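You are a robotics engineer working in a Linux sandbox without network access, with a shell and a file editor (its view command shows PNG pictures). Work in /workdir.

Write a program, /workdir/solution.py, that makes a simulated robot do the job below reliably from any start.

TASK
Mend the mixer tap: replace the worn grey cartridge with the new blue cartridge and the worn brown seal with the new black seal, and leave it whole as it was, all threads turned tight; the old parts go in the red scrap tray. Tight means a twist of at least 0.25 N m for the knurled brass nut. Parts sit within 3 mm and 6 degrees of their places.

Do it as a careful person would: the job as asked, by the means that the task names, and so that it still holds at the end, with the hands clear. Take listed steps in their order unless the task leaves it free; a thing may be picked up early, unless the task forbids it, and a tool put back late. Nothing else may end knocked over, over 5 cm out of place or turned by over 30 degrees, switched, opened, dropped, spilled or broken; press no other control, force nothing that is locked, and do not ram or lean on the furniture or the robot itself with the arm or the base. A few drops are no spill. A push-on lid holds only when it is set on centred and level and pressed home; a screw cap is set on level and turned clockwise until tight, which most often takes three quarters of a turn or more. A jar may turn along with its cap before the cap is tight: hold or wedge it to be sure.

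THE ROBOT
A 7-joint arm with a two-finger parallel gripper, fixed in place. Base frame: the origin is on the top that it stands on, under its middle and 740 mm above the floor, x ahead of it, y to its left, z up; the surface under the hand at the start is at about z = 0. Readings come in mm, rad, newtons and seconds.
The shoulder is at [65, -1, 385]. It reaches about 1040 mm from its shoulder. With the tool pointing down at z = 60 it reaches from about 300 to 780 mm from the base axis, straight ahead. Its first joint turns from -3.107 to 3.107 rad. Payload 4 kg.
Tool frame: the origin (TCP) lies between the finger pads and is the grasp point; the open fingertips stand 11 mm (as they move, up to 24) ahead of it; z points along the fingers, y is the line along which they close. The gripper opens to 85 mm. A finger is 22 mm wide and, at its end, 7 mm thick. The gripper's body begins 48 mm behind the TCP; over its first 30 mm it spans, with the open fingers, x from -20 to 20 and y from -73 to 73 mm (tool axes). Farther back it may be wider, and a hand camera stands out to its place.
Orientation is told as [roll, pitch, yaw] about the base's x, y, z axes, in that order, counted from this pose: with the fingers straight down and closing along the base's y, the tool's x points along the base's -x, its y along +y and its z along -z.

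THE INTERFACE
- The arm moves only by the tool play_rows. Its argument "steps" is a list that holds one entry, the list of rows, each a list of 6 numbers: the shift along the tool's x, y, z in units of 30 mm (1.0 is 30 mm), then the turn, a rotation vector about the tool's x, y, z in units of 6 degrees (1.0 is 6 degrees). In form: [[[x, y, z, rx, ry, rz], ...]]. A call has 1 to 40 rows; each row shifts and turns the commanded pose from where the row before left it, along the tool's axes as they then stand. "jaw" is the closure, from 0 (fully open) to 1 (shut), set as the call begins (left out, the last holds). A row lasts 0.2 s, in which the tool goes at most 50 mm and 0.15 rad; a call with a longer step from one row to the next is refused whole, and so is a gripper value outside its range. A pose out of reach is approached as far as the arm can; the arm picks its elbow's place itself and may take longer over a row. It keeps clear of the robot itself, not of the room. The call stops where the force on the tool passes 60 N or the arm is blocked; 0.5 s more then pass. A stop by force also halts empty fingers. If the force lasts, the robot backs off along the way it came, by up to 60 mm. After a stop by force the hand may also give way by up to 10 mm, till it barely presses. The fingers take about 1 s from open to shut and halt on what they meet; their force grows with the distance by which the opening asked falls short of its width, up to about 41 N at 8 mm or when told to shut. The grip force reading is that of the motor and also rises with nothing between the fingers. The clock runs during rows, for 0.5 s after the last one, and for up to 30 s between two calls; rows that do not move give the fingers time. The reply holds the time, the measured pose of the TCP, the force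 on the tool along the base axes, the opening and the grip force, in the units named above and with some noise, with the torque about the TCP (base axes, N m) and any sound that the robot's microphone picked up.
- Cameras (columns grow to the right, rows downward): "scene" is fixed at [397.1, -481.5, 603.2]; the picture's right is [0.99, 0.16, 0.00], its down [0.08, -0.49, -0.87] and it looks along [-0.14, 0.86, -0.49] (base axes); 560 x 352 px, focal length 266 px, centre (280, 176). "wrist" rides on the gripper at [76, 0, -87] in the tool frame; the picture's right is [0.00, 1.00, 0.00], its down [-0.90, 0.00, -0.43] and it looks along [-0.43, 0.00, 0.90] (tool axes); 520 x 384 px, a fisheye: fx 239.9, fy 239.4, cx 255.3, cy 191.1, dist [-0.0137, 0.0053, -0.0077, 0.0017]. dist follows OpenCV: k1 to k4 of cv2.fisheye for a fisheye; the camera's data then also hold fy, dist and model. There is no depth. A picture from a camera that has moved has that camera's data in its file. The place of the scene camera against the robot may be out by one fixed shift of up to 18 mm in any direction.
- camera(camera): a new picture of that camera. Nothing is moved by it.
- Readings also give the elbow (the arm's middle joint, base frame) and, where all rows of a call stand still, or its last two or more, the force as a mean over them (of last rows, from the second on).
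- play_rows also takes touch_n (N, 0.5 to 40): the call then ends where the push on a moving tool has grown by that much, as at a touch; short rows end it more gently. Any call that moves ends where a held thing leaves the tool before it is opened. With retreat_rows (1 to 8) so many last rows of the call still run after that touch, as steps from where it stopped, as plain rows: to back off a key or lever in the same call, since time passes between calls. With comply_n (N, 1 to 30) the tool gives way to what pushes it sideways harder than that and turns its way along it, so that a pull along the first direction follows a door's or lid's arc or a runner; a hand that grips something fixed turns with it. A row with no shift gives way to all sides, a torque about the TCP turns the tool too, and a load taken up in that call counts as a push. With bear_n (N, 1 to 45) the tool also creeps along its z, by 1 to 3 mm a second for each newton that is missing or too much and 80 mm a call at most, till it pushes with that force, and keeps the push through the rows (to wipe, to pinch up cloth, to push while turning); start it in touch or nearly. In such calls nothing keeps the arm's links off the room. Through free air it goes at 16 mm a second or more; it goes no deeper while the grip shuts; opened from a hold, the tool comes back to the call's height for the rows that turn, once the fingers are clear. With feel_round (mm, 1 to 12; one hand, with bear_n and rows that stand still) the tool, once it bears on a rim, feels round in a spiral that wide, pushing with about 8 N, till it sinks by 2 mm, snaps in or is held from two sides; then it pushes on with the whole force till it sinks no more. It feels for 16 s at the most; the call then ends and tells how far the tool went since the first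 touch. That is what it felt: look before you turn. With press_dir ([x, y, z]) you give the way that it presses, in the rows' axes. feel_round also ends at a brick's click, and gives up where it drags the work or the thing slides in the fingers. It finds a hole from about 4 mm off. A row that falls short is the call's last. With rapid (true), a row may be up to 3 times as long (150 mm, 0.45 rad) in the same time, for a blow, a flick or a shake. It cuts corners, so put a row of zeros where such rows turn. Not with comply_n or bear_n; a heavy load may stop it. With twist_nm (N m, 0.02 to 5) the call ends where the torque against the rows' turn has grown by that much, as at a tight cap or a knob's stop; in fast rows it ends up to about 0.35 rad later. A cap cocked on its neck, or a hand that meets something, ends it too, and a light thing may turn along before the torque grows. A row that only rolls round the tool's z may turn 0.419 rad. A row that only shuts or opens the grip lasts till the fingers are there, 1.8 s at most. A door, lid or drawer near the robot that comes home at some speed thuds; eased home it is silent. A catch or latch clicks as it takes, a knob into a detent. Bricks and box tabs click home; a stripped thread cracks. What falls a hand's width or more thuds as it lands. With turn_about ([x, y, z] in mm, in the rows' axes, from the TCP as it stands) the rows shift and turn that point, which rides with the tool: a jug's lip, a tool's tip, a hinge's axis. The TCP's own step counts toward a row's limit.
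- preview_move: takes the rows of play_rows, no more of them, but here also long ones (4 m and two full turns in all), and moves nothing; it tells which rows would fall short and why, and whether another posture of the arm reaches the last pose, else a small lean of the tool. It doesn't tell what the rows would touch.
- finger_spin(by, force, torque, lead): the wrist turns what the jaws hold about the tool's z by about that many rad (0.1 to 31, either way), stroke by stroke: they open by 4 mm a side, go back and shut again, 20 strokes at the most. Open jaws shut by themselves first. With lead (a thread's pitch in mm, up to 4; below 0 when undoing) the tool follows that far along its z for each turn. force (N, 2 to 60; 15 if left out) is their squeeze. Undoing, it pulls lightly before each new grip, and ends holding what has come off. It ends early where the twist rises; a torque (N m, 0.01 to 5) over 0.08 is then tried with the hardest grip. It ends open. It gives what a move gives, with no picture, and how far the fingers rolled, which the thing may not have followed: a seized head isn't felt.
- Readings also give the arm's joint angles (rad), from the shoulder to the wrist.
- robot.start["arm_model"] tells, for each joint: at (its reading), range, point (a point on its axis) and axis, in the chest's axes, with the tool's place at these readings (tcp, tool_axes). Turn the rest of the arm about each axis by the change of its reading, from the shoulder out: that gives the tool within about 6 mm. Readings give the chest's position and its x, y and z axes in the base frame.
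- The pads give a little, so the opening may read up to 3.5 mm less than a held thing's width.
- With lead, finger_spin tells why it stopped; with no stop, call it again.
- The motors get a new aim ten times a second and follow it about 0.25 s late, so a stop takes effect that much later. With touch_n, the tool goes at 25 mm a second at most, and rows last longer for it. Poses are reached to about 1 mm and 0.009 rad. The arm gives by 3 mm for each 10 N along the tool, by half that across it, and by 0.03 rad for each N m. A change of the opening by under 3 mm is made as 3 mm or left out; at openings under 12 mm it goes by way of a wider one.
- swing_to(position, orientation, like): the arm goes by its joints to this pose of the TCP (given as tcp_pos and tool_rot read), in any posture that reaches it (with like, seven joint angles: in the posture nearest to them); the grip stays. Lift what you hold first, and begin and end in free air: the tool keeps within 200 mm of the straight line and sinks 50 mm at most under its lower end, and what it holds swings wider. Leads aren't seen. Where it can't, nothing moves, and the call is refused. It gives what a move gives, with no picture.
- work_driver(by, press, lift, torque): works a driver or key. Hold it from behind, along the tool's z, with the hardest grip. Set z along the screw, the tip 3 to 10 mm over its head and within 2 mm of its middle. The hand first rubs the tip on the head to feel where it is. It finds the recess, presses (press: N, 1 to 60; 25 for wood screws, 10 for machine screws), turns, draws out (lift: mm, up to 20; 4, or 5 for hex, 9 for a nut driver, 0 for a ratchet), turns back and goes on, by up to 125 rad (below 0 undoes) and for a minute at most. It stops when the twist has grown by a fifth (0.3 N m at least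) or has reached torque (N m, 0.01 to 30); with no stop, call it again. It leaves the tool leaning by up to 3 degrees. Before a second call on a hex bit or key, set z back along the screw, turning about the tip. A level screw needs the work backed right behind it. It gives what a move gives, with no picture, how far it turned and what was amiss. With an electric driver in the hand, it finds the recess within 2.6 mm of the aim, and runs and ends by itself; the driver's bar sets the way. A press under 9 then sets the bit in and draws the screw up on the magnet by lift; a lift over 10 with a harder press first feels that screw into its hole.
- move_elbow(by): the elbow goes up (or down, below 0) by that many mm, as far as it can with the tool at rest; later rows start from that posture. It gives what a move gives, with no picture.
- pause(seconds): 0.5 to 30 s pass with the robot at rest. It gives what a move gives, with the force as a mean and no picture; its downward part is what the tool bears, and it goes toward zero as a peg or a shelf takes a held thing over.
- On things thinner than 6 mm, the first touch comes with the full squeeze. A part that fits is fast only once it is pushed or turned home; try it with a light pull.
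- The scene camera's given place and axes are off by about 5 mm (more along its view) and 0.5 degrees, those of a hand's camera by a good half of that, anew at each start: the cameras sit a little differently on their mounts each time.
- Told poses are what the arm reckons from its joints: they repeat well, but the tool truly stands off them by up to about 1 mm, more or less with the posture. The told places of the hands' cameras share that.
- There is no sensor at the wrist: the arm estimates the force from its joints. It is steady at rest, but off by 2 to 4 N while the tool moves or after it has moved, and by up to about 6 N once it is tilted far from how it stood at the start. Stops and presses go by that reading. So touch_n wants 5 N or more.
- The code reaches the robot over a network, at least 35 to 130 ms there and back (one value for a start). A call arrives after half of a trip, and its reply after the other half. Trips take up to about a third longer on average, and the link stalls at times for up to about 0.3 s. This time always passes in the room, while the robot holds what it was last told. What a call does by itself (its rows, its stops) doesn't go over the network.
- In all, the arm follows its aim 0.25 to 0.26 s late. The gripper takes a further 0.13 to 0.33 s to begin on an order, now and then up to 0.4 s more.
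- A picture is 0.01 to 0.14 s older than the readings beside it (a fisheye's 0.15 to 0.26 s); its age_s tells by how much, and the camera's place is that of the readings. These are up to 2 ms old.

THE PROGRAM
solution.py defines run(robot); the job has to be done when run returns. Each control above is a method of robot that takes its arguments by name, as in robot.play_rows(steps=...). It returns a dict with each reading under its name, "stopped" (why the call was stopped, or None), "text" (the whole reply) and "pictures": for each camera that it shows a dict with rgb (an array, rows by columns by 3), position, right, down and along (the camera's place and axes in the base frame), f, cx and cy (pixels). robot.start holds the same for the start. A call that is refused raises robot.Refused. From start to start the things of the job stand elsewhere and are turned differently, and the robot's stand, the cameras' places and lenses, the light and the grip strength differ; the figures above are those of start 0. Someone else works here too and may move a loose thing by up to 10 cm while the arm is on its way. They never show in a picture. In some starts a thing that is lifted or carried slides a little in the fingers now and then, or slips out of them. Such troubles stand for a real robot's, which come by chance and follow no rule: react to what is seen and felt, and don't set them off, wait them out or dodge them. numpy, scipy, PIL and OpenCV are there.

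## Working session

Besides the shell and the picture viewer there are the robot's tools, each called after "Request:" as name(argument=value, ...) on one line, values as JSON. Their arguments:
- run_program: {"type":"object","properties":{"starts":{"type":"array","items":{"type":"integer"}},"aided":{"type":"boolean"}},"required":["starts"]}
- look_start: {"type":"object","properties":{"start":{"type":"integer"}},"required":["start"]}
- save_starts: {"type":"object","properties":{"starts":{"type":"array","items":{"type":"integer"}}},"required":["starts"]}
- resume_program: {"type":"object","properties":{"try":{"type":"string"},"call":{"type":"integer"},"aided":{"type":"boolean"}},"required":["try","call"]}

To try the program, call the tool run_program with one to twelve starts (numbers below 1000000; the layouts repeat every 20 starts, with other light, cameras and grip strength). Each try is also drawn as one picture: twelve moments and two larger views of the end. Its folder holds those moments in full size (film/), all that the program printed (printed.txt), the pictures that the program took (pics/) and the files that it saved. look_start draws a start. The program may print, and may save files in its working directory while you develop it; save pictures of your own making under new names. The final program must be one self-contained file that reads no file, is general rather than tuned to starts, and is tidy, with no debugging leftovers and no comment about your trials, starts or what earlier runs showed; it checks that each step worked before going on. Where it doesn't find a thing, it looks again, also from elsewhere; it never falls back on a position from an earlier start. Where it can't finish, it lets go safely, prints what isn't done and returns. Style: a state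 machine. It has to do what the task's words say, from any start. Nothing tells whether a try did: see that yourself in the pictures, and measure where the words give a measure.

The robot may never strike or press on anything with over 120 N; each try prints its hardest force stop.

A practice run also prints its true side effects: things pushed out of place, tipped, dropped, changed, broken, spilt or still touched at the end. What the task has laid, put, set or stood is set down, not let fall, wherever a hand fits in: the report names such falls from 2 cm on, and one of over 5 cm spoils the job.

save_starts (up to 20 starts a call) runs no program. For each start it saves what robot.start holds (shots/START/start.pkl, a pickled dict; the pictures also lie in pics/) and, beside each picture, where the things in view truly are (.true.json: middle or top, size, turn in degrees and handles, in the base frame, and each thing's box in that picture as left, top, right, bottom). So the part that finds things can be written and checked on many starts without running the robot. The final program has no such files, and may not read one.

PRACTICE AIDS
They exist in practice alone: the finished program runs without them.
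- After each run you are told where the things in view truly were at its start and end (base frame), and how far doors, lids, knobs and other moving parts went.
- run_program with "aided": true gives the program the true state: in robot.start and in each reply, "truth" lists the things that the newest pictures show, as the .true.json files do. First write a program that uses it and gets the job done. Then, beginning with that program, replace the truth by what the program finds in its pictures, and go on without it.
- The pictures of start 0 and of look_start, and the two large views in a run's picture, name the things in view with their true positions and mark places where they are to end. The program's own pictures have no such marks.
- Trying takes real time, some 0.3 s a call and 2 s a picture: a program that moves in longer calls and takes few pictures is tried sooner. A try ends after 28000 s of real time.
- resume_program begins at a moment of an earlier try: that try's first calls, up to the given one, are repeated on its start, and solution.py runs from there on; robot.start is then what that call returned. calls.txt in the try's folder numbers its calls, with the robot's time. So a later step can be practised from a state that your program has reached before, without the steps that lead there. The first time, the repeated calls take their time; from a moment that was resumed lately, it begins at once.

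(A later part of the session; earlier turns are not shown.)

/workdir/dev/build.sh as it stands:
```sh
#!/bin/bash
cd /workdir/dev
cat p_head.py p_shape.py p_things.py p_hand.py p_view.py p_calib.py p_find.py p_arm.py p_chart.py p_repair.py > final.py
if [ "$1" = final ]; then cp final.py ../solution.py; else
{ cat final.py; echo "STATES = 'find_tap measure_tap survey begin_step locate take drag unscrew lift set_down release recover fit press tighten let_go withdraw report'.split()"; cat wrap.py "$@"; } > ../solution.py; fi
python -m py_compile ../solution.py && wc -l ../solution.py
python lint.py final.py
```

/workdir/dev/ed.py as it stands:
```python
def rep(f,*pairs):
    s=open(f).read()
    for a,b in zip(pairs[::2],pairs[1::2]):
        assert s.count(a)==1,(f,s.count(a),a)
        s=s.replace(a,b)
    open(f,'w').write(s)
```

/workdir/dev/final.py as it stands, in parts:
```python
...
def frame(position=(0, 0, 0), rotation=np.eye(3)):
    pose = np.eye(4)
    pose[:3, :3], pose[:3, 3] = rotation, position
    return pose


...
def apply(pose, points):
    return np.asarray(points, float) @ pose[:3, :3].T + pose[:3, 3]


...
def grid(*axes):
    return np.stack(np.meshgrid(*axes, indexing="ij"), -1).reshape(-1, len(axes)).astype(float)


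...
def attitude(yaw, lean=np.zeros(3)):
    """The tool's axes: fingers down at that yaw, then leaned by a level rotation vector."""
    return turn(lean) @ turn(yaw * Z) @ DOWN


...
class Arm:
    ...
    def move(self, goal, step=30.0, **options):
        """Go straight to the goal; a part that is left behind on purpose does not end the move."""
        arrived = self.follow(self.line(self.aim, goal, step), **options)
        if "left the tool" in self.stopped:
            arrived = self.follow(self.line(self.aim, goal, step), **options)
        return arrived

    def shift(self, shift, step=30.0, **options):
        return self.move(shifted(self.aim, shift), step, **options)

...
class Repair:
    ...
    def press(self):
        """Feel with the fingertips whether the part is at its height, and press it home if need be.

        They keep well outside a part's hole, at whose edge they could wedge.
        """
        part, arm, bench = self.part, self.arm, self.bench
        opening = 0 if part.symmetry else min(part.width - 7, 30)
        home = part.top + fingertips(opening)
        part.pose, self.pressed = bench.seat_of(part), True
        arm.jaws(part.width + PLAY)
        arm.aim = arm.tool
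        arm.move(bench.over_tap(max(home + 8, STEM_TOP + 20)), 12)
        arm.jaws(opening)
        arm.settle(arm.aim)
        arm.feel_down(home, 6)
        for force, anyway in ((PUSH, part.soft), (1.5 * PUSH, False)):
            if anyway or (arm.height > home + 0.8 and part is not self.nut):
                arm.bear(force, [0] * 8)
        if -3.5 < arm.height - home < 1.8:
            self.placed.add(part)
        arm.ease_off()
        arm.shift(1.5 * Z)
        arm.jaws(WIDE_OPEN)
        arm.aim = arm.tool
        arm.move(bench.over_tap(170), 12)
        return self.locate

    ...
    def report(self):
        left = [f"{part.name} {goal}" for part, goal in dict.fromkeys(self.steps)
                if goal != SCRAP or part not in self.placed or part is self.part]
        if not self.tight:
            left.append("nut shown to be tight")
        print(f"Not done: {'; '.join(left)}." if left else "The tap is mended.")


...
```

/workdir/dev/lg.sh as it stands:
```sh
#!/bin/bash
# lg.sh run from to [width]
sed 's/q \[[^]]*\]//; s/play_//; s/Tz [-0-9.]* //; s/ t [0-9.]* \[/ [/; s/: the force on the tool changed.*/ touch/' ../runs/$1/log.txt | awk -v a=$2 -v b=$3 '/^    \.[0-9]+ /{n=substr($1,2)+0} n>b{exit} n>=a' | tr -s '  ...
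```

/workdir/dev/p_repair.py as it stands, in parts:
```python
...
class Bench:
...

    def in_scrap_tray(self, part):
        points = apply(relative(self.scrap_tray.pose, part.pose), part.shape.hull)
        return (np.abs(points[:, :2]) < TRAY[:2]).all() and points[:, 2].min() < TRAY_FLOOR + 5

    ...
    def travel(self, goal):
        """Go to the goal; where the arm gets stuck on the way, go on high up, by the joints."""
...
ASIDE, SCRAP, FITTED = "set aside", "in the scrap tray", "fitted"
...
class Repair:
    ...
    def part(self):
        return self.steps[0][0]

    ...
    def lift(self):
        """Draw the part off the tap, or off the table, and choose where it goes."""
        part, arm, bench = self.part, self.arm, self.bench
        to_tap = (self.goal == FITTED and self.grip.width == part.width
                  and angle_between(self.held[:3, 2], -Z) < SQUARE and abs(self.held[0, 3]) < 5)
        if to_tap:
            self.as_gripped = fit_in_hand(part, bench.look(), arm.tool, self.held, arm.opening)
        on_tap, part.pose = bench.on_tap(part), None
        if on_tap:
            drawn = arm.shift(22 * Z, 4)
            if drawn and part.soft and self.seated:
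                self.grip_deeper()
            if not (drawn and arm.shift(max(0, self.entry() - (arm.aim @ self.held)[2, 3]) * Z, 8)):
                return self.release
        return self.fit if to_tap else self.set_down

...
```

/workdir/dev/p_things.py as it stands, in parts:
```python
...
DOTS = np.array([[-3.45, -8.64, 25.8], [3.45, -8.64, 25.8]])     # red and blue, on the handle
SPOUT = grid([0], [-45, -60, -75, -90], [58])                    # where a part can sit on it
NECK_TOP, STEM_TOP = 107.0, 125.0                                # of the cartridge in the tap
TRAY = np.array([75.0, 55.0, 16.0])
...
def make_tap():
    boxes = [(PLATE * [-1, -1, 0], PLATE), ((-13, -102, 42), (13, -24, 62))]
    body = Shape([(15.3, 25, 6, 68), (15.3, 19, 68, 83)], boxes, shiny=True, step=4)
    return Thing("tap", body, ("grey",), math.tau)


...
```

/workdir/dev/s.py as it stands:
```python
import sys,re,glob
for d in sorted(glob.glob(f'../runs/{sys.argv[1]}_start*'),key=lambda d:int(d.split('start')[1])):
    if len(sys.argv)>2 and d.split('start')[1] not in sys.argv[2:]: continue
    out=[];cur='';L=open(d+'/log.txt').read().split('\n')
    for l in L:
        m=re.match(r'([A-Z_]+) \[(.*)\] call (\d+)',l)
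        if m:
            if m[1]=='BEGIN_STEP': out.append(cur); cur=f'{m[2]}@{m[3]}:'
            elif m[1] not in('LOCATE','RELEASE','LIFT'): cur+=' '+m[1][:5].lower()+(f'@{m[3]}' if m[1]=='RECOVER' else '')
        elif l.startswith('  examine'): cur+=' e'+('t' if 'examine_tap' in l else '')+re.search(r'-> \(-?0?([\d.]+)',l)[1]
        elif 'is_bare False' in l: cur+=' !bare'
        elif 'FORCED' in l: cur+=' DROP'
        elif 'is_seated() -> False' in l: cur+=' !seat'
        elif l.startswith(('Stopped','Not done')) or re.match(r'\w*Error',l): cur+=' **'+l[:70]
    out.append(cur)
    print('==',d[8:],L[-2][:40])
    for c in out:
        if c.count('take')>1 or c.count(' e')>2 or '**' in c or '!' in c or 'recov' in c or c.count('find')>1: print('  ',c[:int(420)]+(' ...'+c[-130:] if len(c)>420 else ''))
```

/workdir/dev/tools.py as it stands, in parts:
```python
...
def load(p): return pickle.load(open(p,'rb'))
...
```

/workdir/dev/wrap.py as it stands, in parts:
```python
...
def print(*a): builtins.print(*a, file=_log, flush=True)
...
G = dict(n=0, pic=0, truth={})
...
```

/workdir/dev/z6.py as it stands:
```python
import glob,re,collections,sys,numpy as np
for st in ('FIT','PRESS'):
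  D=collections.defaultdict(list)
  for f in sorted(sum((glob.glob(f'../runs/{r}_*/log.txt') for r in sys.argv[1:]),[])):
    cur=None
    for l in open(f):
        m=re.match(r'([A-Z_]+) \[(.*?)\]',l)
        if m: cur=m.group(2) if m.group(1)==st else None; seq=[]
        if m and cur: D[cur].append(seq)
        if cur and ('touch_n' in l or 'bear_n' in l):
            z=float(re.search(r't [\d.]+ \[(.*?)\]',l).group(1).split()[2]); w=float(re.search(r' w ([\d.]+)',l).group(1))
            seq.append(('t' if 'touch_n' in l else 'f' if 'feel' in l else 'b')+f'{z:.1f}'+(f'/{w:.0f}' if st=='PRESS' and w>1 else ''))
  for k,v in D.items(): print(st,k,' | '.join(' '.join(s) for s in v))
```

```bash
cd /workdir/dev; python - <<'E'
from ed import rep
rep('p_repair.py', '''        if -3.5 < arm.height - home < 1.8:
''', '''        if -3.5 < arm.height - home < 1.8 and (self.tight or part is not self.nut):
''', '''        if not self.tight:
            left.append("nut shown to be tight")
''', '')
s=open('p_calib.py').read().lstrip('\n')
open('p_calib.py','w').write('\n\n# ---------------------------------------------------------------- the camera\'s mount\n\n'+s.rstrip('\n')+'\n')
for f in 'shape things hand view find arm chart repair'.split():
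    s=open(f'p_{f}.py').read().strip('\n'); open(f'p_{f}.py','w').write('\n\n'+s+'\n')
s=open('p_head.py').read().strip('\n'); open('p_head.py','w').write(s+'\n')
E
./build.sh; grep -c -Pzo '\n\n\n\n' final.py; grep -n "^# ----" final.py
```

```text
2032 ../solution.py
unused globals set()
unused attrs set()
long lines []
0
25:# ---------------------------------------------------------------- geometry
112:# ---------------------------------------------------------------- shapes
214:# ---------------------------------------------------------------- the things of the job
348:# ---------------------------------------------------------------- the hand
379:# ---------------------------------------------------------------- pictures
557:# ---------------------------------------------------------------- the camera's mount
620:# ---------------------------------------------------------------- finding things
758:# ---------------------------------------------------------------- the arm
990:# ---------------------------------------------------------------- room to move
1169:# ---------------------------------------------------------------- the workplace
1443:# ---------------------------------------------------------------- the job
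```

Request:
run_program(starts=[430,431,432,433,434,435,436,437,438,439,441,444])

```text
start 430: the program ran to its end; ended at 753 s after 501 calls; force stops 0; side effects: none; picture: runs/073_start430/film.png
truly, at the start (base frame, mm): new blue cartridge middle [412.0, 22.0, 40.0], turned -19.0 degrees; new black seal middle [357.0, 41.0, 8.0], turned -19.0 degrees; chrome shroud middle [554.0, 164.0, 87.0], turned -6.0 degrees; mixer handle middle [551.0, 132.0, 119.0], turned -6.0 degrees; red scrap tray top [741.0, 124.0, 4.0], turned -6.0 degrees; tap leaflet middle [543.0, 415.0, 133.0], turned -17.0 degrees; spares tray middle [384.0, 32.0, 8.0], turned -19.0 degrees
truly, at the end (base frame, mm): chrome shroud middle [554.0, 163.0, 87.0], turned -6.0 degrees; mixer handle middle [550.0, 132.0, 119.0], turned -6.0 degrees; worn grey cartridge middle [759.0, 112.0, 40.0], turned -8.0 degrees; worn brown seal middle [722.0, 142.0, 8.0], turned -7.0 degrees; red scrap tray top [741.0, 124.0, 4.0], turned -6.0 degrees; red scrap tray middle [741.0, 124.0, 8.0], turned -6.0 degrees
left 0

start 431: the program ran to its end; ended at 949 s after 607 calls; force stops 0; side effects: none; picture: runs/073_start431/film.png
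truly, at the start (base frame, mm): new blue cartridge middle [397.0, 165.0, 40.0], turned 24.0 degrees; new black seal middle [344.0, 141.0, 8.0], turned 24.0 degrees; chrome shroud middle [522.0, 253.0, 87.0], turned 0.0 degrees; mixer handle middle [523.0, 222.0, 119.0], turned 0.0 degrees; red scrap tray top [713.0, 234.0, 4.0], turned 0.0 degrees; tap leaflet middle [431.0, 508.0, 133.0], turned 18.0 degrees; spares tray middle [370.0, 153.0, 8.0], turned 24.0 degrees; red scrap tray middle [713.0, 234.0, 8.0], turned 0.0 degrees
truly, at the end (base frame, mm): chrome shroud middle [523.0, 254.0, 87.0], turned 0.0 degrees; mixer handle middle [523.0, 222.0, 119.0], turned 1.0 degrees; worn grey cartridge middle [733.0, 227.0, 40.0], turned -1.0 degrees; worn brown seal middle [691.0, 247.0, 8.0], turned 1.0 degrees; red scrap tray top [713.0, 234.0, 4.0], turned 1.0 degrees; red scrap tray middle [713.0, 234.0, 8.0], turned 1.0 degrees
left 0

start 432: the program ran to its end; ended at 757 s after 511 calls; force stops 0; side effects: none; picture: runs/073_start432/film.png
truly, at the start (base frame, mm): new blue cartridge middle [302.0, 248.0, 40.0], turned 27.0 degrees; new black seal middle [250.0, 222.0, 8.0], turned 27.0 degrees; chrome shroud middle [486.0, 328.0, 87.0], turned 5.0 degrees; mixer handle middle [489.0, 297.0, 119.0], turned 5.0 degrees; red scrap tray top [677.0, 326.0, 4.0], turned 5.0 degrees; red scrap tray middle [677.0, 326.0, 8.0], turned 5.0 degrees; spares tray middle [275.0, 235.0, 8.0], turned 27.0 degrees; tap leaflet middle [390.0, 524.0, 133.0], turned -5.0 degrees
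truly, at the end (base frame, mm): chrome shroud middle [486.0, 328.0, 87.0], turned 5.0 degrees; mixer handle middle [488.0, 297.0, 119.0], turned 5.0 degrees; worn grey cartridge middle [697.0, 332.0, 40.0], turned 4.0 degrees; worn brown seal middle [652.0, 338.0, 8.0], turned 3.0 degrees; red scrap tray top [678.0, 326.0, 4.0], turned 5.0 degrees; red scrap tray middle [678.0, 326.0, 8.0], turned 5.0 degrees; tap leaflet middle [390.0, 524.0, 133.0], turned -5.0 degrees
left 0

start 433: the program ran to its end; ended at 736 s after 507 calls; force stops 0; side effects: none; picture: runs/073_start433/film.png
truly, at the start (base frame, mm): new blue cartridge middle [406.0, 114.0, 40.0], turned -20.0 degrees; new black seal middle [351.0, 134.0, 8.0], turned -20.0 degrees; chrome shroud middle [502.0, 279.0, 87.0], turned 1.0 degrees; mixer handle middle [503.0, 248.0, 119.0], turned 1.0 degrees; red scrap tray top [692.0, 263.0, 4.0], turned 1.0 degrees; spares tray middle [378.0, 124.0, 8.0], turned -20.0 degrees
truly, at the end (base frame, mm): chrome shroud middle [502.0, 279.0, 87.0], turned 1.0 degrees; mixer handle middle [502.0, 248.0, 119.0], turned 0.0 degrees; worn grey cartridge middle [714.0, 253.0, 40.0], turned 0.0 degrees; worn brown seal middle [671.0, 276.0, 8.0], turned 4.0 degrees; red scrap tray top [693.0, 264.0, 4.0], turned 1.0 degrees; red scrap tray middle [693.0, 264.0, 8.0], turned 1.0 degrees
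left 0

start 434: the program ran to its end; ended at 798 s after 529 calls; force stops 0; side effects: none; picture: runs/073_start434/film.png
truly, at the start (base frame, mm): new blue cartridge middle [264.0, 291.0, 40.0], turned -9.0 degrees; new black seal middle [206.0, 300.0, 8.0], turned -9.0 degrees; chrome shroud middle [438.0, 278.0, 87.0], turned 6.0 degrees; mixer handle middle [441.0, 247.0, 119.0], turned 6.0 degrees; red scrap tray top [629.0, 278.0, 4.0], turned 6.0 degrees; spares tray middle [234.0, 296.0, 8.0], turned -9.0 degrees; tap leaflet middle [526.0, 555.0, 133.0], turned 3.0 degrees
truly, at the end (base frame, mm): chrome shroud middle [438.0, 277.0, 87.0], turned 6.0 degrees; mixer handle middle [442.0, 247.0, 119.0], turned 6.0 degrees; worn grey cartridge middle [650.0, 269.0, 40.0], turned 6.0 degrees; worn brown seal middle [609.0, 291.0, 8.0], turned 7.0 degrees; red scrap tray top [630.0, 278.0, 4.0], turned 6.0 degrees; red scrap tray middle [630.0, 278.0, 8.0], turned 6.0 degrees; tap leaflet middle [526.0, 555.0, 133.0], turned 3.0 degrees
left 0

start 435: the program ran to its end; ended at 845 s after 587 calls; force stops 0; side effects: none; picture: runs/073_start435/film.png
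truly, at the start (base frame, mm): new blue cartridge middle [170.0, -235.0, 40.0], turned -69.0 degrees; new black seal middle [150.0, -181.0, 8.0], turned -69.0 degrees; chrome shroud middle [401.0, -294.0, 87.0], turned -51.0 degrees; mixer handle middle [376.0, -313.0, 119.0], turned -51.0 degrees; red scrap tray top [504.0, -454.0, 4.0], turned -51.0 degrees; tap leaflet middle [509.0, -138.0, 133.0], turned -55.0 degrees; red scrap tray middle [504.0, -454.0, 8.0], turned -51.0 degrees
truly, at the end (base frame, mm): chrome shroud middle [400.0, -294.0, 87.0], turned -51.0 degrees; mixer handle middle [377.0, -314.0, 119.0], turned -50.0 degrees; worn grey cartridge middle [509.0, -477.0, 40.0], turned -52.0 degrees; worn brown seal middle [500.0, -432.0, 8.0], turned 173.0 degrees; red scrap tray top [502.0, -458.0, 4.0], turned -51.0 degrees; red scrap tray middle [502.0, -458.0, 8.0], turned -51.0 degrees; tap leaflet middle [509.0, -138.0, 133.0], turned -55.0 degrees
left 0

start 436: the program ran to its end; ended at 784 s after 530 calls; force stops 0; side effects: none; picture: runs/073_start436/film.png
truly, at the start (base frame, mm): new blue cartridge middle [401.0, -51.0, 40.0], turned -28.0 degrees; new black seal middle [350.0, -23.0, 8.0], turned -28.0 degrees; chrome shroud middle [562.0, -149.0, 87.0], turned -39.0 degrees; mixer handle middle [543.0, -173.0, 119.0], turned -39.0 degrees; red scrap tray top [698.0, -283.0, 4.0], turned -39.0 degrees
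truly, at the end (base frame, mm): chrome shroud middle [562.0, -150.0, 87.0], turned -84.0 degrees; mixer handle middle [543.0, -173.0, 119.0], turned -38.0 degrees; worn grey cartridge middle [656.0, -274.0, 40.0], turned -40.0 degrees; worn brown seal middle [693.0, -260.0, 8.0], turned -40.0 degrees; red scrap tray top [699.0, -283.0, 4.0], turned -39.0 degrees; red scrap tray middle [699.0, -283.0, 8.0], turned -39.0 degrees; tap leaflet middle [784.0, -34.0, 133.0], turned -22.0 degrees
left 0

start 437: the program ran to its end; ended at 760 s after 524 calls; force stops 0; side effects: none; picture: runs/073_start437/film.png
truly, at the start (base frame, mm): new blue cartridge middle [303.0, 183.0, 40.0], turned 2.0 degrees; new black seal middle [246.0, 181.0, 8.0], turned 2.0 degrees; chrome shroud middle [491.0, 217.0, 87.0], turned -4.0 degrees; mixer handle middle [489.0, 185.0, 119.0], turned -4.0 degrees; red scrap tray top [679.0, 184.0, 4.0], turned -4.0 degrees; tap leaflet middle [433.0, 444.0, 133.0], turned 17.0 degrees; basin mixer box middle [20.0, 510.0, 30.0], turned -1.0 degrees; spares tray middle [274.0, 182.0, 8.0], turned 2.0 degrees
truly, at the end (base frame, mm): chrome shroud middle [492.0, 216.0, 87.0], turned -3.0 degrees; mixer handle middle [489.0, 186.0, 119.0], turned -4.0 degrees; worn grey cartridge middle [700.0, 172.0, 40.0], turned -5.0 degrees; worn brown seal middle [659.0, 201.0, 8.0], turned -4.0 degrees; red scrap tray top [680.0, 184.0, 4.0], turned -4.0 degrees; red scrap tray middle [680.0, 184.0, 8.0], turned -4.0 degrees
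left 0

start 438: the program ran to its end; ended at 787 s after 534 calls; force stops 0; side effects: none; picture: runs/073_start438/film.png
truly, at the start (base frame, mm): new blue cartridge middle [352.0, 211.0, 40.0], turned 39.0 degrees; new black seal middle [307.0, 174.0, 8.0], turned 39.0 degrees; chrome shroud middle [526.0, 240.0, 87.0], turned 0.0 degrees; mixer handle middle [526.0, 209.0, 119.0], turned 0.0 degrees; red scrap tray top [716.0, 220.0, 4.0], turned 0.0 degrees; spares tray middle [329.0, 192.0, 8.0], turned 39.0 degrees; tap leaflet middle [436.0, 518.0, 133.0], turned -7.0 degrees
truly, at the end (base frame, mm): chrome shroud middle [527.0, 241.0, 87.0], turned 1.0 degrees; mixer handle middle [527.0, 209.0, 119.0], turned 0.0 degrees; worn grey cartridge middle [707.0, 209.0, 40.0], turned 0.0 degrees; worn brown seal middle [743.0, 212.0, 20.0], turned -91.0 degrees; red scrap tray top [717.0, 221.0, 4.0], turned 0.0 degrees; red scrap tray middle [717.0, 221.0, 8.0], turned 0.0 degrees
left 0

start 439: the program ran to its end; ended at 739 s after 503 calls; force stops 0; side effects: none; picture: runs/073_start439/film.png
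truly, at the start (base frame, mm): new blue cartridge middle [371.0, 67.0, 40.0], turned 1.0 degrees; new black seal middle [313.0, 66.0, 8.0], turned 1.0 degrees; chrome shroud middle [549.0, 80.0, 87.0], turned -7.0 degrees; mixer handle middle [545.0, 49.0, 119.0], turned -7.0 degrees; red scrap tray top [735.0, 37.0, 4.0], turned -7.0 degrees; tap leaflet middle [599.0, 319.0, 133.0], turned -7.0 degrees; basin mixer box middle [95.0, 398.0, 30.0], turned -4.0 degrees
truly, at the end (base frame, mm): chrome shroud middle [549.0, 79.0, 87.0], turned -7.0 degrees; mixer handle middle [545.0, 49.0, 119.0], turned -7.0 degrees; worn grey cartridge middle [753.0, 40.0, 40.0], turned -8.0 degrees; worn brown seal middle [710.0, 57.0, 8.0], turned -9.0 degrees; red scrap tray top [736.0, 37.0, 4.0], turned -7.0 degrees; red scrap tray middle [736.0, 37.0, 8.0], turned -7.0 degrees; tap leaflet middle [599.0, 319.0, 133.0], turned -7.0 degrees
left 0

start 441: the program ran to its end; ended at 938 s after 617 calls; force stops 0; side effects: none; picture: runs/073_start441/film.png
truly, at the start (base frame, mm): new blue cartridge middle [362.0, 241.0, 40.0], turned -6.0 degrees; new black seal middle [304.0, 247.0, 8.0], turned -6.0 degrees; chrome shroud middle [502.0, 285.0, 87.0], turned 2.0 degrees; mixer handle middle [503.0, 254.0, 119.0], turned 2.0 degrees; red scrap tray top [693.0, 271.0, 4.0], turned 2.0 degrees; tap leaflet middle [395.0, 521.0, 133.0], turned -15.0 degrees; spares tray middle [332.0, 244.0, 8.0], turned -6.0 degrees
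truly, at the end (base frame, mm): chrome shroud middle [503.0, 286.0, 87.0], turned 2.0 degrees; mixer handle middle [504.0, 254.0, 119.0], turned 1.0 degrees; worn grey cartridge middle [722.0, 275.0, 40.0], turned 3.0 degrees; worn brown seal middle [675.0, 285.0, 8.0], turned 2.0 degrees; red scrap tray top [693.0, 271.0, 4.0], turned 2.0 degrees; red scrap tray middle [693.0, 271.0, 8.0], turned 2.0 degrees
left 0

start 444: the program ran to its end; ended at 769 s after 500 calls; force stops 0; side effects: none; picture: runs/073_start444/film.png
truly, at the start (base frame, mm): new blue cartridge middle [609.0, 398.0, 40.0], turned -137.0 degrees; new black seal middle [652.0, 437.0, 8.0], turned -137.0 degrees; chrome shroud middle [526.0, 194.0, 87.0], turned -131.0 degrees; mixer handle middle [503.0, 215.0, 119.0], turned -131.0 degrees; red scrap tray top [386.0, 65.0, 4.0], turned -131.0 degrees
truly, at the end (base frame, mm): chrome shroud middle [526.0, 195.0, 87.0], turned -131.0 degrees; mixer handle middle [503.0, 215.0, 119.0], turned -132.0 degrees; worn grey cartridge middle [364.0, 59.0, 40.0], turned -130.0 degrees; worn brown seal middle [410.0, 72.0, 8.0], turned -128.0 degrees; red scrap tray top [386.0, 65.0, 4.0], turned -131.0 degrees; red scrap tray middle [386.0, 65.0, 8.0], turned -131.0 degrees
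left 0
```

```bash
cd /workdir/dev; python s.py 073 | cut -c1-260; python z6.py 073
```

```text
== 073_start430 The tap is mended.
== 073_start431 The tap is mended.
   handle@459: e.00 e.33 take fit set_d e.36 take set_d e.30 take set_d e.59 take fit press
== 073_start432 The tap is mended.
== 073_start433 The tap is mended.
== 073_start434 The tap is mended.
== 073_start435 The tap is mended.
   worn seal@182: take recov@196 !seat et.06 e.38 take set_d recov@236 e.42 take set_d e.42
   new seal@328: e.64 take set_d e.63 take fit press
== 073_start436 The tap is mended.
   shroud@425: e.38 take e.00 e.39 take fit press
== 073_start437 The tap is mended.
== 073_start438 The tap is mended.
   worn seal@180: take set_d !bare !bare !bare e.30
   worn cartridge@224: take set_d !bare e.34
== 073_start439 The tap is mended.
== 073_start441 The tap is mended.
   handle@455: e.48 take fit recov@474 !seat et.10 e.43 take set_d e.49 take set_d e.28 take set_d e.60 take fit press
== 073_start444 The tap is mended.
FIT new cartridge t111.3 | t111.0 | t111.9 | t111.3 | t118.0 t118.0 f111.0 | t112.1 | t111.5 | t111.4 | t111.8 | t110.6 | t110.9 | t118.4 t118.4 f111.3
FIT new seal t129.7 t110.7 t110.6 f107.6 | t130.5 t129.3 f125.7 | t127.5 t127.0 f121.5 | t109.6 t109.5 f106.4 | t128.1 t127.6 f122.3 | t129.8 t129.8 f107.7 | t128.5 t128.1 f123.1 | t126.2 t115.8 t111.4 t111.4 f106.7 | t129.3 t129.1 f127.1 | t128.7 t127.3 f106.5 | t130.3 t129.2 f107.1 | t129.3 t129.2 f127.1
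FIT pressure ring t131.2 t131.1 f115.1 | t115.6 | t115.5 | t115.3 | t116.4 | t115.7 | t115.2 | t115.9 | t114.8 | t115.4 | t115.4 | t114.7
FIT nut t104.7 | t104.3 | t104.6 | t104.5 | t104.9 | t104.6 | t104.5 | t104.8 | t104.6 | t104.7 | t104.8 | t104.5
FIT shroud t96.4 | t126.6 t96.9 | t96.7 | t96.7 | t96.8 | t96.9 | t96.9 | t96.6 | t96.2 | t97.1 | t96.7 | t97.4
FIT handle t132.8 |  | t132.4 | t132.2 | t132.0 | t132.1 | t132.6 | t132.4 | t132.2 | t132.3 | t132.3 |  | t132.7 | t132.9
PRESS new cartridge t148.8 | t148.9 | t148.8 | t148.4 | t148.9 | t148.9 | t149.0 | t148.8 | t149.3 | t148.8 | t148.7 | t149.6
PRESS new seal t114.8/26 b114.2/28 | t133.4/26 t131.9/26 b114.4/27 | t129.5/26 t128.6/26 b114.2/28 | t114.6/26 b113.9/27 | t129.2/26 t128.1/26 b114.3/27 | t114.9/26 b114.3/28 | t131.2/26 t130.7/26 b114.3/27 | t114.7/26 b114.1/28 | t134.4/26 t134.3/26 b114.6/28 | t114.6/26 b113.9/28 | t114.8/26 b114.2/28 | t134.8/26 t134.6/26 b115.0/28
PRESS pressure ring t121.6/28 | t121.7/28 | t121.7/28 | t121.5/28 | t121.7/28 | t121.4/28 | t121.5/28 | t121.3/28 | t121.9/28 | t121.4/28 | t121.7/28 | t122.4/28
PRESS nut t124.4/30 | t124.6/30 | t124.4/30 | t124.3/30 | t124.5/31 | t124.4/30 | t124.3/31 | t124.3/30 | t124.6/31 | t124.2/30 | t124.3/30 | t125.2/30
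PRESS shroud t129.3/30 | t129.5/30 | t129.3/30 | t129.1/30 | t129.4/30 | t129.4/30 | t129.4/30 | t129.1/29 | t129.3/30 | t129.3/30 | t129.3/30 | t129.9/30
PRESS handle t155.9 | t155.9 | t155.9 | t155.5 | t155.9 | t155.8 | t155.9 | t155.7 | t155.9 | t155.6 | t155.7 | t156.6
```

```bash
cd /workdir/dev; ./lg.sh 073_start431 459 530 190 | grep -v "play_ 1  t" | head -70; ./lg.sh 073_start438 186 222 190 | grep -v "play_ 1  t"
```

```text
 .460 1 {'jaw': 0.0} [ 0. -0.4 169.6] L0.0 F [-0.1, 1.2, -0.3] w 85.2 
 .461 5 [101. -34.2 124.6] L0.2 F [1.8, 0.4, 0.9] w 85.2 
 .462 1 [100.9 -34.2 124.5] L0.0 F [1.7, 0.2, 0.6] w 85.2 
 .464 3 [ 100.8 -130.1 125. ] L0.1 F [0.5, 1.1, 0.2] w 85.2 
 .465 1 [ 101. -129.8 125. ] L0.0 F [0.3, 1.2, 0.1] w 85.2 
 examine(handle) -> (0.00 None) p466 3.7s
 .467 4 [ 70.7 -119.2 240.7] L0.1 F [0.6, 1.4, 1.0] w 85.2 
 .468 1 [ 71.3 -119.2 239.9] L0.0 F [0.7, 1.4, 1.1] w 85.2 
 .470 6 [ 9.6 -8.7 130.3] L0.1 F [0.7, 0.2, 2.6] w 85.2 
 .471 1 [ 10.5 -8.2 130.2] L0.0 F [0.3, 0.4, 2.3] w 85.2 
 .473 4 [ 9.8 -103.7 125. ] L0.1 F [1.0, 1.1, 0.4] w 85.2 
 .474 1 [ 10. -103.6 125. ] L0.1 F [1.2, 1.6, 0.3] w 85.2 
 examine(handle) -> (0.33 <[ -19.3 -100.5 0. ] tilt 0 yaw 96>) p475 3.6s
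TAKE [handle] call 475 t 715.2
 choose_grip() -> Grip<[ -19.3 -100.5 25.2] tilt 180 yaw 36> w42+14.0 up[0. 0. 1.] p475 0.2s
 .476 1 {'jaw': 0.34} [ 10. -103.6 125. ] L0.0 F [1.2, 1.3, 0.2] w 56.4 
 .477 17 [ -19.4 -100.5 65.5] L0.1 F [-0.4, 0.6, 0.8] w 56.4 
 .478 move_ {'by': 300} [ -19.8 -100.7 65.6] L0.1 F [-0.4, 0.2, -0.2] w 56.4 out of reach, approached as far as the arm can: row 1
 .479 swing [ -19.1 -100.1 65.5] L0.4 F [-0.5, 1.8, -0.7] w 56.4 
 .480 1 [ -19.3 -100.2 65.3] L0.4 F [-0.4, 1.8, -0.8] w 56.4 
 L[take] handle 0.18 <[ -19.3 -100.8 -0. ] tilt 0 yaw 96>
 .482 9 {'touch_n': 12} [ -19.7 -100.7 25.6] L0.2 F [0.3, 1.8, 1.0] w 56.4 
 .483 1 {'jaw': 1.0} [ -19.6 -100.7 26. ] L0.2 F [0.4, 1.7, 1.4] w 41.6 
LIFT [handle] call 483 t 734.1
 .484 1 [ -19.6 -100.7 26. ] L0.2 F [0.6, 1.8, 1.1] w 41.6 
 fit_in_hand() -> ([-0.47, -0.25, -0.01] 0.10) p485 0.1s
FIT [handle] call 485 t 734.9
 .486 17 [ -2.6 -3.2 164.7] L1.4 F [-7.4, -7.3, 13.9] w 41.2 
 .487 1 [ -2.5 -3.2 164.6] L1.4 F [-7.3, -7.4, 13.4] w 41.2 
 fit_in_hand() -> ([2.1, 0.22, -0.01] 0.01) p488 0.1s
SET_DOWN [handle] call 488 t 739.9
 .489 22 [ 66.3 -183.6 83.8] L1.0 F [-4.9, 3.0, 9.7] w 41.6 
 .490 1 [ 66.3 -183.6 83.8] L0.9 F [-4.7, 2.9, 9.7] w 41.6 
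 is_bare True 0.00 open 0.89 p491
 .492 5 [ 48.6 -168.8 39. ] L0.2 F [0.7, 0.7, 2.0] w 41.2 
 .493 13 {'touch_n': 7} [ 47.9 -167.6 34.5] L0.2 F [0.3, 0.5, 0.8] w 41.2 stopped in row 6 touch
RELEASE [handle] call 493 t 749.4
 .494 1 {'jaw': 0.34} [ 47.8 -168.3 34.8] L0.1 F [0.2, 0.3, 1.5] w 56.4 
 .495 4 [ 47.6 -168.1 71.6] L0.1 F [-0.5, 1.1, -0.9] w 56.4 
LOCATE [handle] call 495 t 752.1
 .496 1 {'jaw': 0.0} [ 47.5 -168. 71.4] L0.1 F [-0.6, 1.1, -1.2] w 85.2 
 .497 25 [ 60.5 -55.4 125.4] L0.1 F [2.0, 1.7, 1.9] w 85.2 
 .498 1 [ 60.3 -54.8 125. ] L0.2 F [1.4, 1.8, 1.8] w 85.2 
 .500 4 [ 60.7 -150.5 125.8] L0.2 F [0.4, -0.6, 0.2] w 85.2 
 .501 1 [ 60.8 -149.7 125.6] L0.1 F [0.3, -0.2, 0.3] w 85.2 
 .503 12 [ 38.3 -164.1 125.3] L0.1 F [2.2, 2.4, 0.6] w 85.2 
 .504 1 [ 38.2 -164.1 125.2] L0.1 F [2.4, 2.5, 0.6] w 85.2 
 .506 3 [ 119. -164.3 125.9] L0.2 F [0.4, 0.6, 0.7] w 85.2 
 .507 1 [ 118.4 -163.9 126.1] L0.2 F [1.1, 0.6, 0.7] w 85.2 
 examine(handle) -> (0.36 <[ 47.9 -167.8 25. ] tilt 180 yaw -117>) p508 10.8s
TAKE [handle] call 508 t 771.6
 choose_grip() -> Grip<[ 44.9 -172.9 31.8] tilt 154 yaw -120> w42+14.0 up[1. 0.1 0.1] p508 0.2s
 .509 1 {'jaw': 0.34} [ 118.4 -163.9 126.1] L0.2 F [0.9, 0.7, 0.8] w 56.4 
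 .510 20 [ 35.8 -188.1 68.7] L25.7 F [-0.5, -0.3, 1.4] w 56.4 
 .511 1 [ 36.9 -187.4 67.3] L25.7 F [-1.0, -0.9, 1.0] w 56.4 
 .512 1 [ 36.9 -187.5 67.5] L25.7 F [-0.9, -0.8, 1.2] w 56.4 
 L[take] handle 0.34 <[ 47.2 -167.6 25. ] tilt 180 yaw -115>
 .514 8 {'touch_n': 12} [ 45.4 -172.6 31.2] L25.7 F [-0.4, -0.3, 0.8] w 56.4 
 .515 1 {'jaw': 1.0} [ 45.7 -172.8 32.9] L25.9 F [-1.4, -0.5, 2.4] w 42.0 
LIFT [handle] call 515 t 791.0
SET_DOWN [handle] call 515 t 791.0
 preview None
 .517 26 [ 42. -182.9 112.2] L0.2 F [0.4, 1.8, -0.8] w 42.0 
 .518 1 [ 42. -182.8 112.3] L0.3 F [0.6, 1.8, -0.7] w 42.0 
 is_bare True 0.00 open 0.68 p519
 .520 13 [ 77.5 -194.9 37.5] L69.2 F [-1.6, 0.2, 0.5] w 42.0 
 .521 13 {'touch_n': 7} [ 77.6 -194.9 25.6] L69.5 F [-1.0, -0.3, 1.6] w 42.0 stopped in row 10 touch
RELEASE [handle] call 521 t 804.1
 .522 1 {'jaw': 0.34} [ 77.6 -194.9 25.5] L69.6 F [-0.5, 0.2, 1.5] w 55.6 
 .523 4 [ 46. -210.8 39.6] L69.4 F [-1.7, 1.3, -1.0] w 55.6 
 .186 2 [ -0.3 -1.1 146. ] L0.1 F [0.3, 1.2, 0.5] w 55.2 
 .187 1 [ -0. 0.5 147.6] L0.1 F [0.7, 1.2, 0.1] w 55.2 
 .188 9 {'touch_n': 12} [ -0.1 0.5 107.4] L0.2 F [0.3, 1.8, 0.6] w 55.2 
 .189 1 {'jaw': 1.0} [ 0.1 0.5 107.8] L0.2 F [0.6, 2.0, 0.5] w 32.8 
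LIFT [worn seal] call 189 t 294.5
 .190 6 [ 0.7 0.6 133.6] L0.3 F [-0.4, 0.2, 0.1] w 32.8 
 .191 1 {'jaw': 0.51} [ 0.6 0.4 133.3] L0.1 F [0.8, 1.5, -0.3] w 42.0 
 .192 1 [ 0.2 0.8 118.1] L0.1 F [0.1, 1.4, 0.4] w 42.0 
 .193 1 [ -0. -0.6 117.1] L0.3 F [0.4, 1.6, 0.5] w 42.0 
 .194 1 {'jaw': 0.87} [ 0.3 -0.6 117.1] L0.3 F [1.4, 1.2, 0.2] w 33.2 
 .195 4 [ 0.1 -0.3 147.3] L0.3 F [0.1, 1.7, 0.2] w 17.2 
SET_DOWN [worn seal] call 195 t 302.6
 .196 14 [168.9 38.8 75.5] L0.3 F [0.3, 0.7, -0.8] w 17.2 
 .197 1 [168.8 39. 75.8] L0.3 F [0.1, 0.8, -1.0] w 17.2 
 follow(scrap tray) -> 1.69 p198 0.1s
 is_bare False 0.07 open 1.00 p198
 .199 8 [181. 2.8 75.7] L0.3 F [-0.5, 0.5, 0.2] w 17.2 
 .200 1 [180.9 3.2 75.8] L0.3 F [0.0, 1.4, 0.5] w 17.2 
 follow(scrap tray) -> 0.50 p201 0.1s
 is_bare False 0.13 open 1.00 p201
 .202 5 [104.4 -19.7 76.1] L0.2 F [0.5, 1.8, -0.6] w 17.2 
 .203 1 [104.4 -19.7 76.1] L0.2 F [0.9, 1.0, 1.2] w 17.2 
 follow(scrap tray) -> 0.51 p204 0.1s
 is_bare False 0.16 open 1.00 p204
 .205 12 [208.2 13.7 75.2] L0.0 F [0.5, 0.2, -0.2] w 17.2 
 .206 1 [208.4 13.5 75.7] L0.1 F [0.5, 0.0, -0.1] w 17.2 
 follow(scrap tray) -> 0.40 p207 0.1s
 is_bare True 0.00 open 1.00 p207
 .208 6 [209. -31.1 39.6] L0.2 F [-0.1, 0.9, -0.1] w 17.2 
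 .209 13 {'touch_n': 7} [209.5 -31.5 28.4] L0.1 F [1.0, 2.0, 0.7] w 17.2 stopped in row 12 touch
RELEASE [worn seal] call 209 t 321.9
 .210 1 {'jaw': 0.45} [209.5 -31.6 28.3] L0.0 F [1.1, 2.0, 0.0] w 47.2 
 .211 3 [209. -31.5 54.3] L0.0 F [1.4, 0.2, -0.4] w 47.2 
LOCATE [worn seal] call 211 t 324.5
 .212 1 {'jaw': 0.0} [209.2 -31.4 54.5] L0.1 F [1.4, 0.3, 0.0] w 85.2 
 .213 4 [209.8 52.3 87.8] L2.7 F [1.0, 0.6, 1.3] w 85.2 
 .214 1 [209.6 53.2 87.2] L2.8 F [1.1, 0.6, 1.3] w 85.2 
 .216 3 [208.5 -41.4 87.7] L0.3 F [1.3, 1.1, 0.0] w 85.2 
 .217 1 [208.8 -41.6 87.6] L0.1 F [0.5, 0.5, 0.8] w 85.2 
 follow(scrap tray) -> 1.12 p218 0.1s
 .219 12 [176.1 -27.6 87.3] L0.2 F [2.0, 0.3, -0.6] w 85.2 
 .220 1 [176.1 -27.7 87.5] L0.2 F [2.0, 0.3, -0.6] w 85.2 
 .222 3 [256. -28.3 87.8] L5.5 F [0.2, 1.7, -0.2] w 85.2 
```

View /workdir/runs/073_start438/film.png

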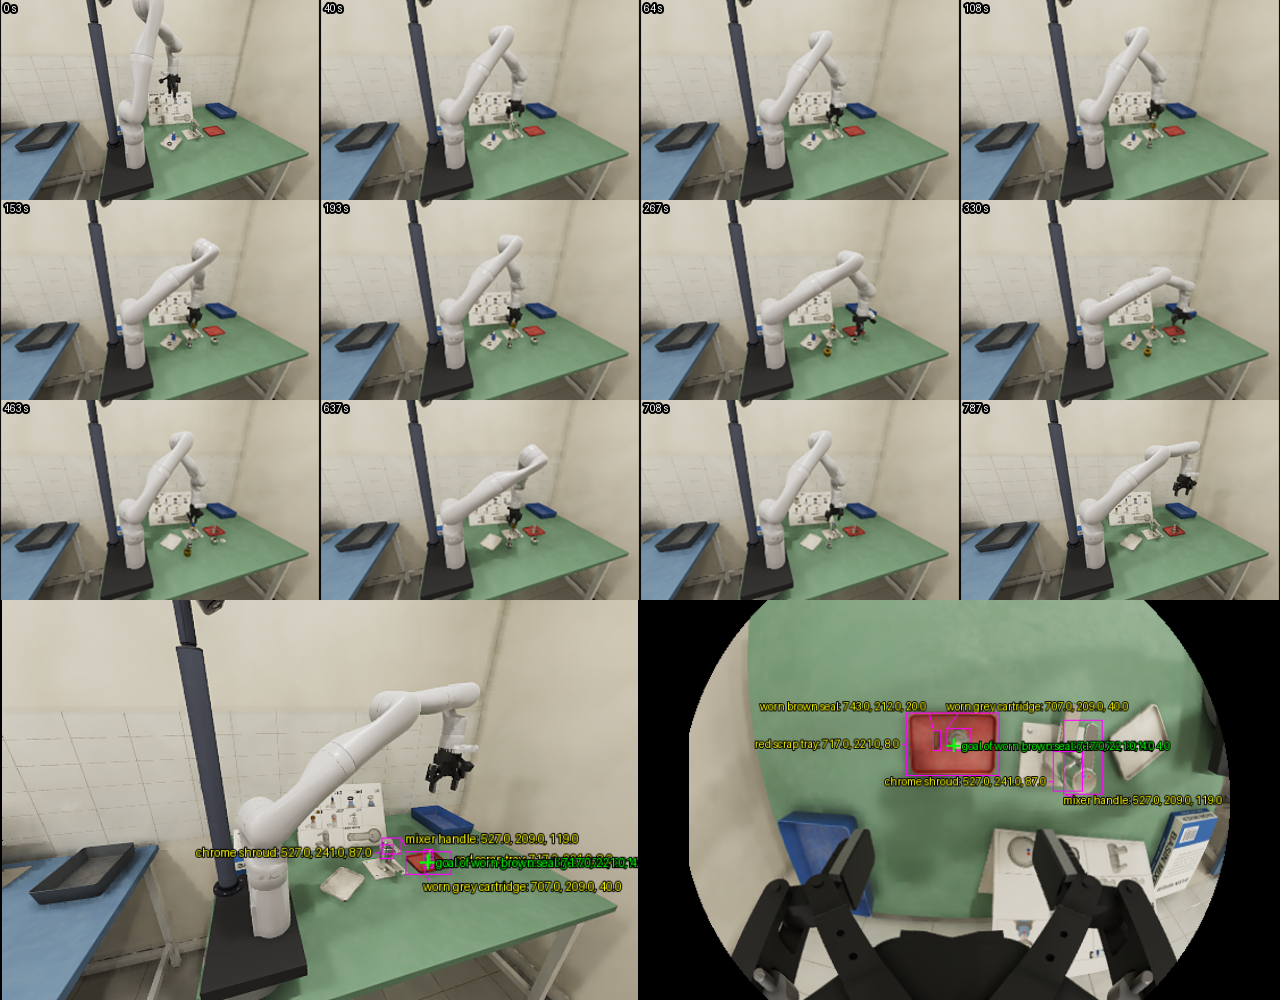

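```bash
cd /workdir/dev; cat hook_drag.py; python - <<'E'
import pickle,cv2,numpy as np
ims=[]
for n in (472,475,481,485):
    d=pickle.load(open(f'../runs/073_start431/p{n}.pkl','rb')); ims.append(d['rgb'][:,:,::-1])
s=cv2.imread('../runs/073_start444/film/00_0s.png'); print(s.shape)
cv2.imwrite('/tmp/a.png',np.vstack([np.hstack(ims[:2]),np.hstack(ims[2:])]))
E
```

```text
import random
_follow = Arm.follow
def follow(self, poses, **o):
    rng = G.setdefault('rng', random.Random(int(abs(self.robot.start['tcp_pos'][0]) * 1000 + self.robot.start['pictures']['wrist']['rgb'].sum())))
    J = G['job']
    if self.holding and sys._getframe(1).f_code.co_name == 'travel' and J.tries <= 2 and G.get('dropped') != len(J.steps) and rng.random() < PDROP:
        G['dropped'] = len(J.steps)
        k = rng.randrange(1, max(2, len(poses) - 2)); _follow(self, poses[:k], **o)
        print('FORCED DROP'); _follow(self, poses[k:k + 3], jaw=max(0, 1 - (self.opening + 24) / 85)); self.holding = False; self.aim = self.tool
        raise Slipped
    return _follow(self, poses, **o)
Arm.follow = follow
PDROP = 0.25
_cg = Repair.choose_grip
def cg(s):
    if not s.bench.on_tap(s.part) and G.get('dragged') != len(s.steps):
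        G['dragged'] = len(s.steps); return None
    return _cg(s)
Repair.choose_grip = cg
PDROP = 0.3
(400, 640, 3)
```

View /tmp/a.png

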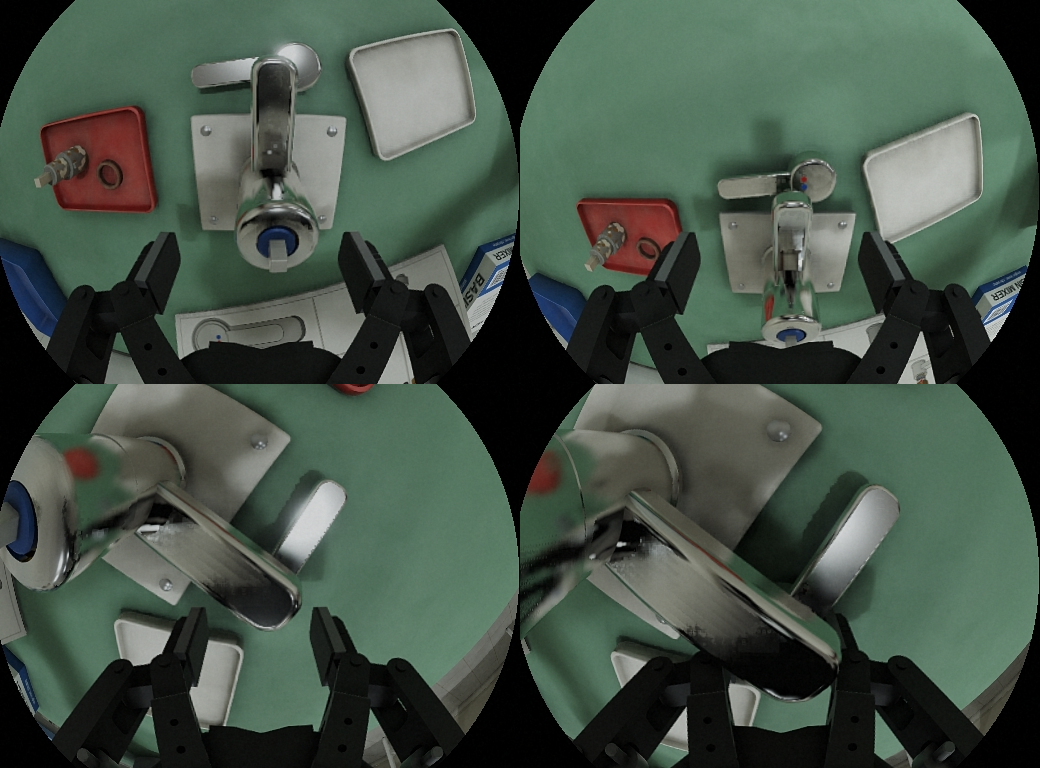

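```bash
cd /workdir/dev; python - <<'E'
from ed import rep
rep('p_things.py', '''SPOUT = grid([0], [-45, -60, -75, -90], [58])                    # where a part can sit on it
''', '''SPOUT_BOX = ((-13, -102, 42), (13, -24, 62))
SPOUT = grid([0], [-45, -60, -75, -90], [58])                    # where a part can sit on it
''', '''PLATE), ((-13, -102, 42), (13, -24, 62))]''', '''PLATE), SPOUT_BOX]''')
rep('p_repair.py', '''    def in_scrap_tray(self, part):
''', '''    def depth_under_spout(self, points):
        """How far the points have to go along the spout to be out from under it."""
        (_, end, bottom), (side, root, _) = SPOUT_BOX
        x, y, z = apply(np.linalg.inv(self.tap.pose), points).T
        return (y - end + 6)[(np.abs(x) < side + 2) & (y < root) & (z < bottom)].max(initial=0)

    def in_scrap_tray(self, part):
''', '''        if to_tap:
            self.as_gripped''', '''        depth = bench.depth_under_spout(apply(arm.aim, bench.load))
        if depth > 0:
            arm.shift(2 * Z)
            arm.shift(-depth * bench.tap.pose[:3, 1], 5, touch_n=10)
        if to_tap:
            self.as_gripped''')
E
cat > hook_spout.py <<'E'

import random
def HOOK(s, name):
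    rng = G.setdefault('rng', random.Random(int(abs(s.arm.robot.start['tcp_pos'][0]) * 1000 + s.arm.robot.start['pictures']['wrist']['rgb'].sum())))
    if name == 'lift' and s.goal == FITTED and not s.part.soft and s.part not in s.cartridges and G.get('done') != len(s.steps):
        G['done'] = len(s.steps); arm, bench = s.arm, s.bench
        x, y = rng.uniform(-3, 3), rng.uniform(-112, -92); h = arm.aim[2, 3]; s.part.pose = None
        bench.travel(frame(apply(bench.tap.pose, [x, -135, h + 1.5]), attitude(bench.yaw)))
        arm.move(frame(apply(bench.tap.pose, [x, y, h + 1.5]), attitude(bench.yaw)), 5, touch_n=8)
        print('PUT UNDER SPOUT', x, y)
        return s.release
E
./build.sh hook_spout.py
```

```text
2054 ../solution.py
unused globals set()
unused attrs set()
long lines []
```

Request:
run_program(starts=[431,422,428,435], aided=true)

```text
start 431: the program ran to its end; ended at 933 s after 649 calls; force stops 0; side effects: none; picture: runs/074_start431/film.png
truly, at the start (base frame, mm): new blue cartridge middle [397.0, 165.0, 40.0], turned 24.0 degrees; new black seal middle [344.0, 141.0, 8.0], turned 24.0 degrees; chrome shroud middle [522.0, 253.0, 87.0], turned 0.0 degrees; mixer handle middle [523.0, 222.0, 119.0], turned 0.0 degrees; red scrap tray top [713.0, 234.0, 4.0], turned 0.0 degrees; tap leaflet middle [431.0, 508.0, 133.0], turned 18.0 degrees; spares tray middle [370.0, 153.0, 8.0], turned 24.0 degrees; red scrap tray middle [713.0, 234.0, 8.0], turned 0.0 degrees
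truly, at the end (base frame, mm): chrome shroud middle [522.0, 252.0, 87.0], turned 0.0 degrees; mixer handle middle [522.0, 222.0, 119.0], turned 0.0 degrees; worn grey cartridge middle [733.0, 225.0, 40.0], turned -2.0 degrees; worn brown seal middle [694.0, 250.0, 8.0], turned -1.0 degrees; red scrap tray top [714.0, 235.0, 4.0], turned 0.0 degrees; red scrap tray middle [714.0, 235.0, 8.0], turned 0.0 degrees
left 0

start 422: the program ran to its end; ended at 960 s after 672 calls; force stops 0; side effects: none; picture: runs/074_start422/film.png
truly, at the start (base frame, mm): new blue cartridge middle [382.0, -116.0, 40.0], turned -40.0 degrees; new black seal middle [337.0, -79.0, 8.0], turned -40.0 degrees; chrome shroud middle [571.0, -110.0, 87.0], turned -39.0 degrees; mixer handle middle [551.0, -135.0, 119.0], turned -39.0 degrees; red scrap tray top [706.0, -246.0, 4.0], turned -39.0 degrees
truly, at the end (base frame, mm): chrome shroud middle [570.0, -110.0, 87.0], turned -38.0 degrees; mixer handle middle [551.0, -135.0, 119.0], turned -39.0 degrees; worn grey cartridge middle [714.0, -267.0, 40.0], turned -41.0 degrees; worn brown seal middle [697.0, -223.0, 8.0], turned -30.0 degrees; red scrap tray top [706.0, -246.0, 4.0], turned -39.0 degrees; red scrap tray middle [706.0, -246.0, 8.0], turned -39.0 degrees; tap leaflet middle [661.0, 61.0, 133.0], turned -47.0 degrees
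left 0

start 428: the program ran to its end; ended at 1177 s after 791 calls; force stops 0; side effects: none; picture: runs/074_start428/film.png
truly, at the start (base frame, mm): new blue cartridge middle [302.0, 243.0, 40.0], turned 9.0 degrees; new black seal middle [245.0, 234.0, 8.0], turned 9.0 degrees; chrome shroud middle [352.0, 434.0, 87.0], turned 39.0 degrees; mixer handle middle [372.0, 410.0, 119.0], turned 39.0 degrees; red scrap tray top [512.0, 539.0, 4.0], turned 39.0 degrees; spares tray middle [272.0, 238.0, 8.0], turned 9.0 degrees; red scrap tray middle [512.0, 539.0, 8.0], turned 39.0 degrees
truly, at the end (base frame, mm): chrome shroud middle [352.0, 434.0, 87.0], turned 28.0 degrees; mixer handle middle [372.0, 410.0, 119.0], turned 39.0 degrees; worn grey cartridge middle [490.0, 505.0, 40.0], turned 37.0 degrees; worn brown seal middle [525.0, 538.0, 8.0], turned 38.0 degrees; red scrap tray top [513.0, 540.0, 4.0], turned 39.0 degrees; red scrap tray middle [513.0, 540.0, 8.0], turned 39.0 degrees
left 0

start 435: the program ran to its end; ended at 930 s after 648 calls; force stops 0; side effects: none; picture: runs/074_start435/film.png
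truly, at the start (base frame, mm): new blue cartridge middle [170.0, -235.0, 40.0], turned -69.0 degrees; new black seal middle [150.0, -181.0, 8.0], turned -69.0 degrees; chrome shroud middle [401.0, -294.0, 87.0], turned -51.0 degrees; mixer handle middle [376.0, -313.0, 119.0], turned -51.0 degrees; red scrap tray top [504.0, -454.0, 4.0], turned -51.0 degrees; tap leaflet middle [509.0, -138.0, 133.0], turned -55.0 degrees; red scrap tray middle [504.0, -454.0, 8.0], turned -51.0 degrees
truly, at the end (base frame, mm): chrome shroud middle [400.0, -294.0, 87.0], turned -51.0 degrees; mixer handle middle [376.0, -313.0, 119.0], turned -51.0 degrees; worn grey cartridge middle [507.0, -477.0, 40.0], turned -52.0 degrees; worn brown seal middle [501.0, -430.0, 8.0], turned -50.0 degrees; red scrap tray top [505.0, -455.0, 4.0], turned -51.0 degrees; red scrap tray middle [505.0, -455.0, 8.0], turned -51.0 degrees; tap leaflet middle [509.0, -138.0, 133.0], turned -55.0 degrees
left 0
```

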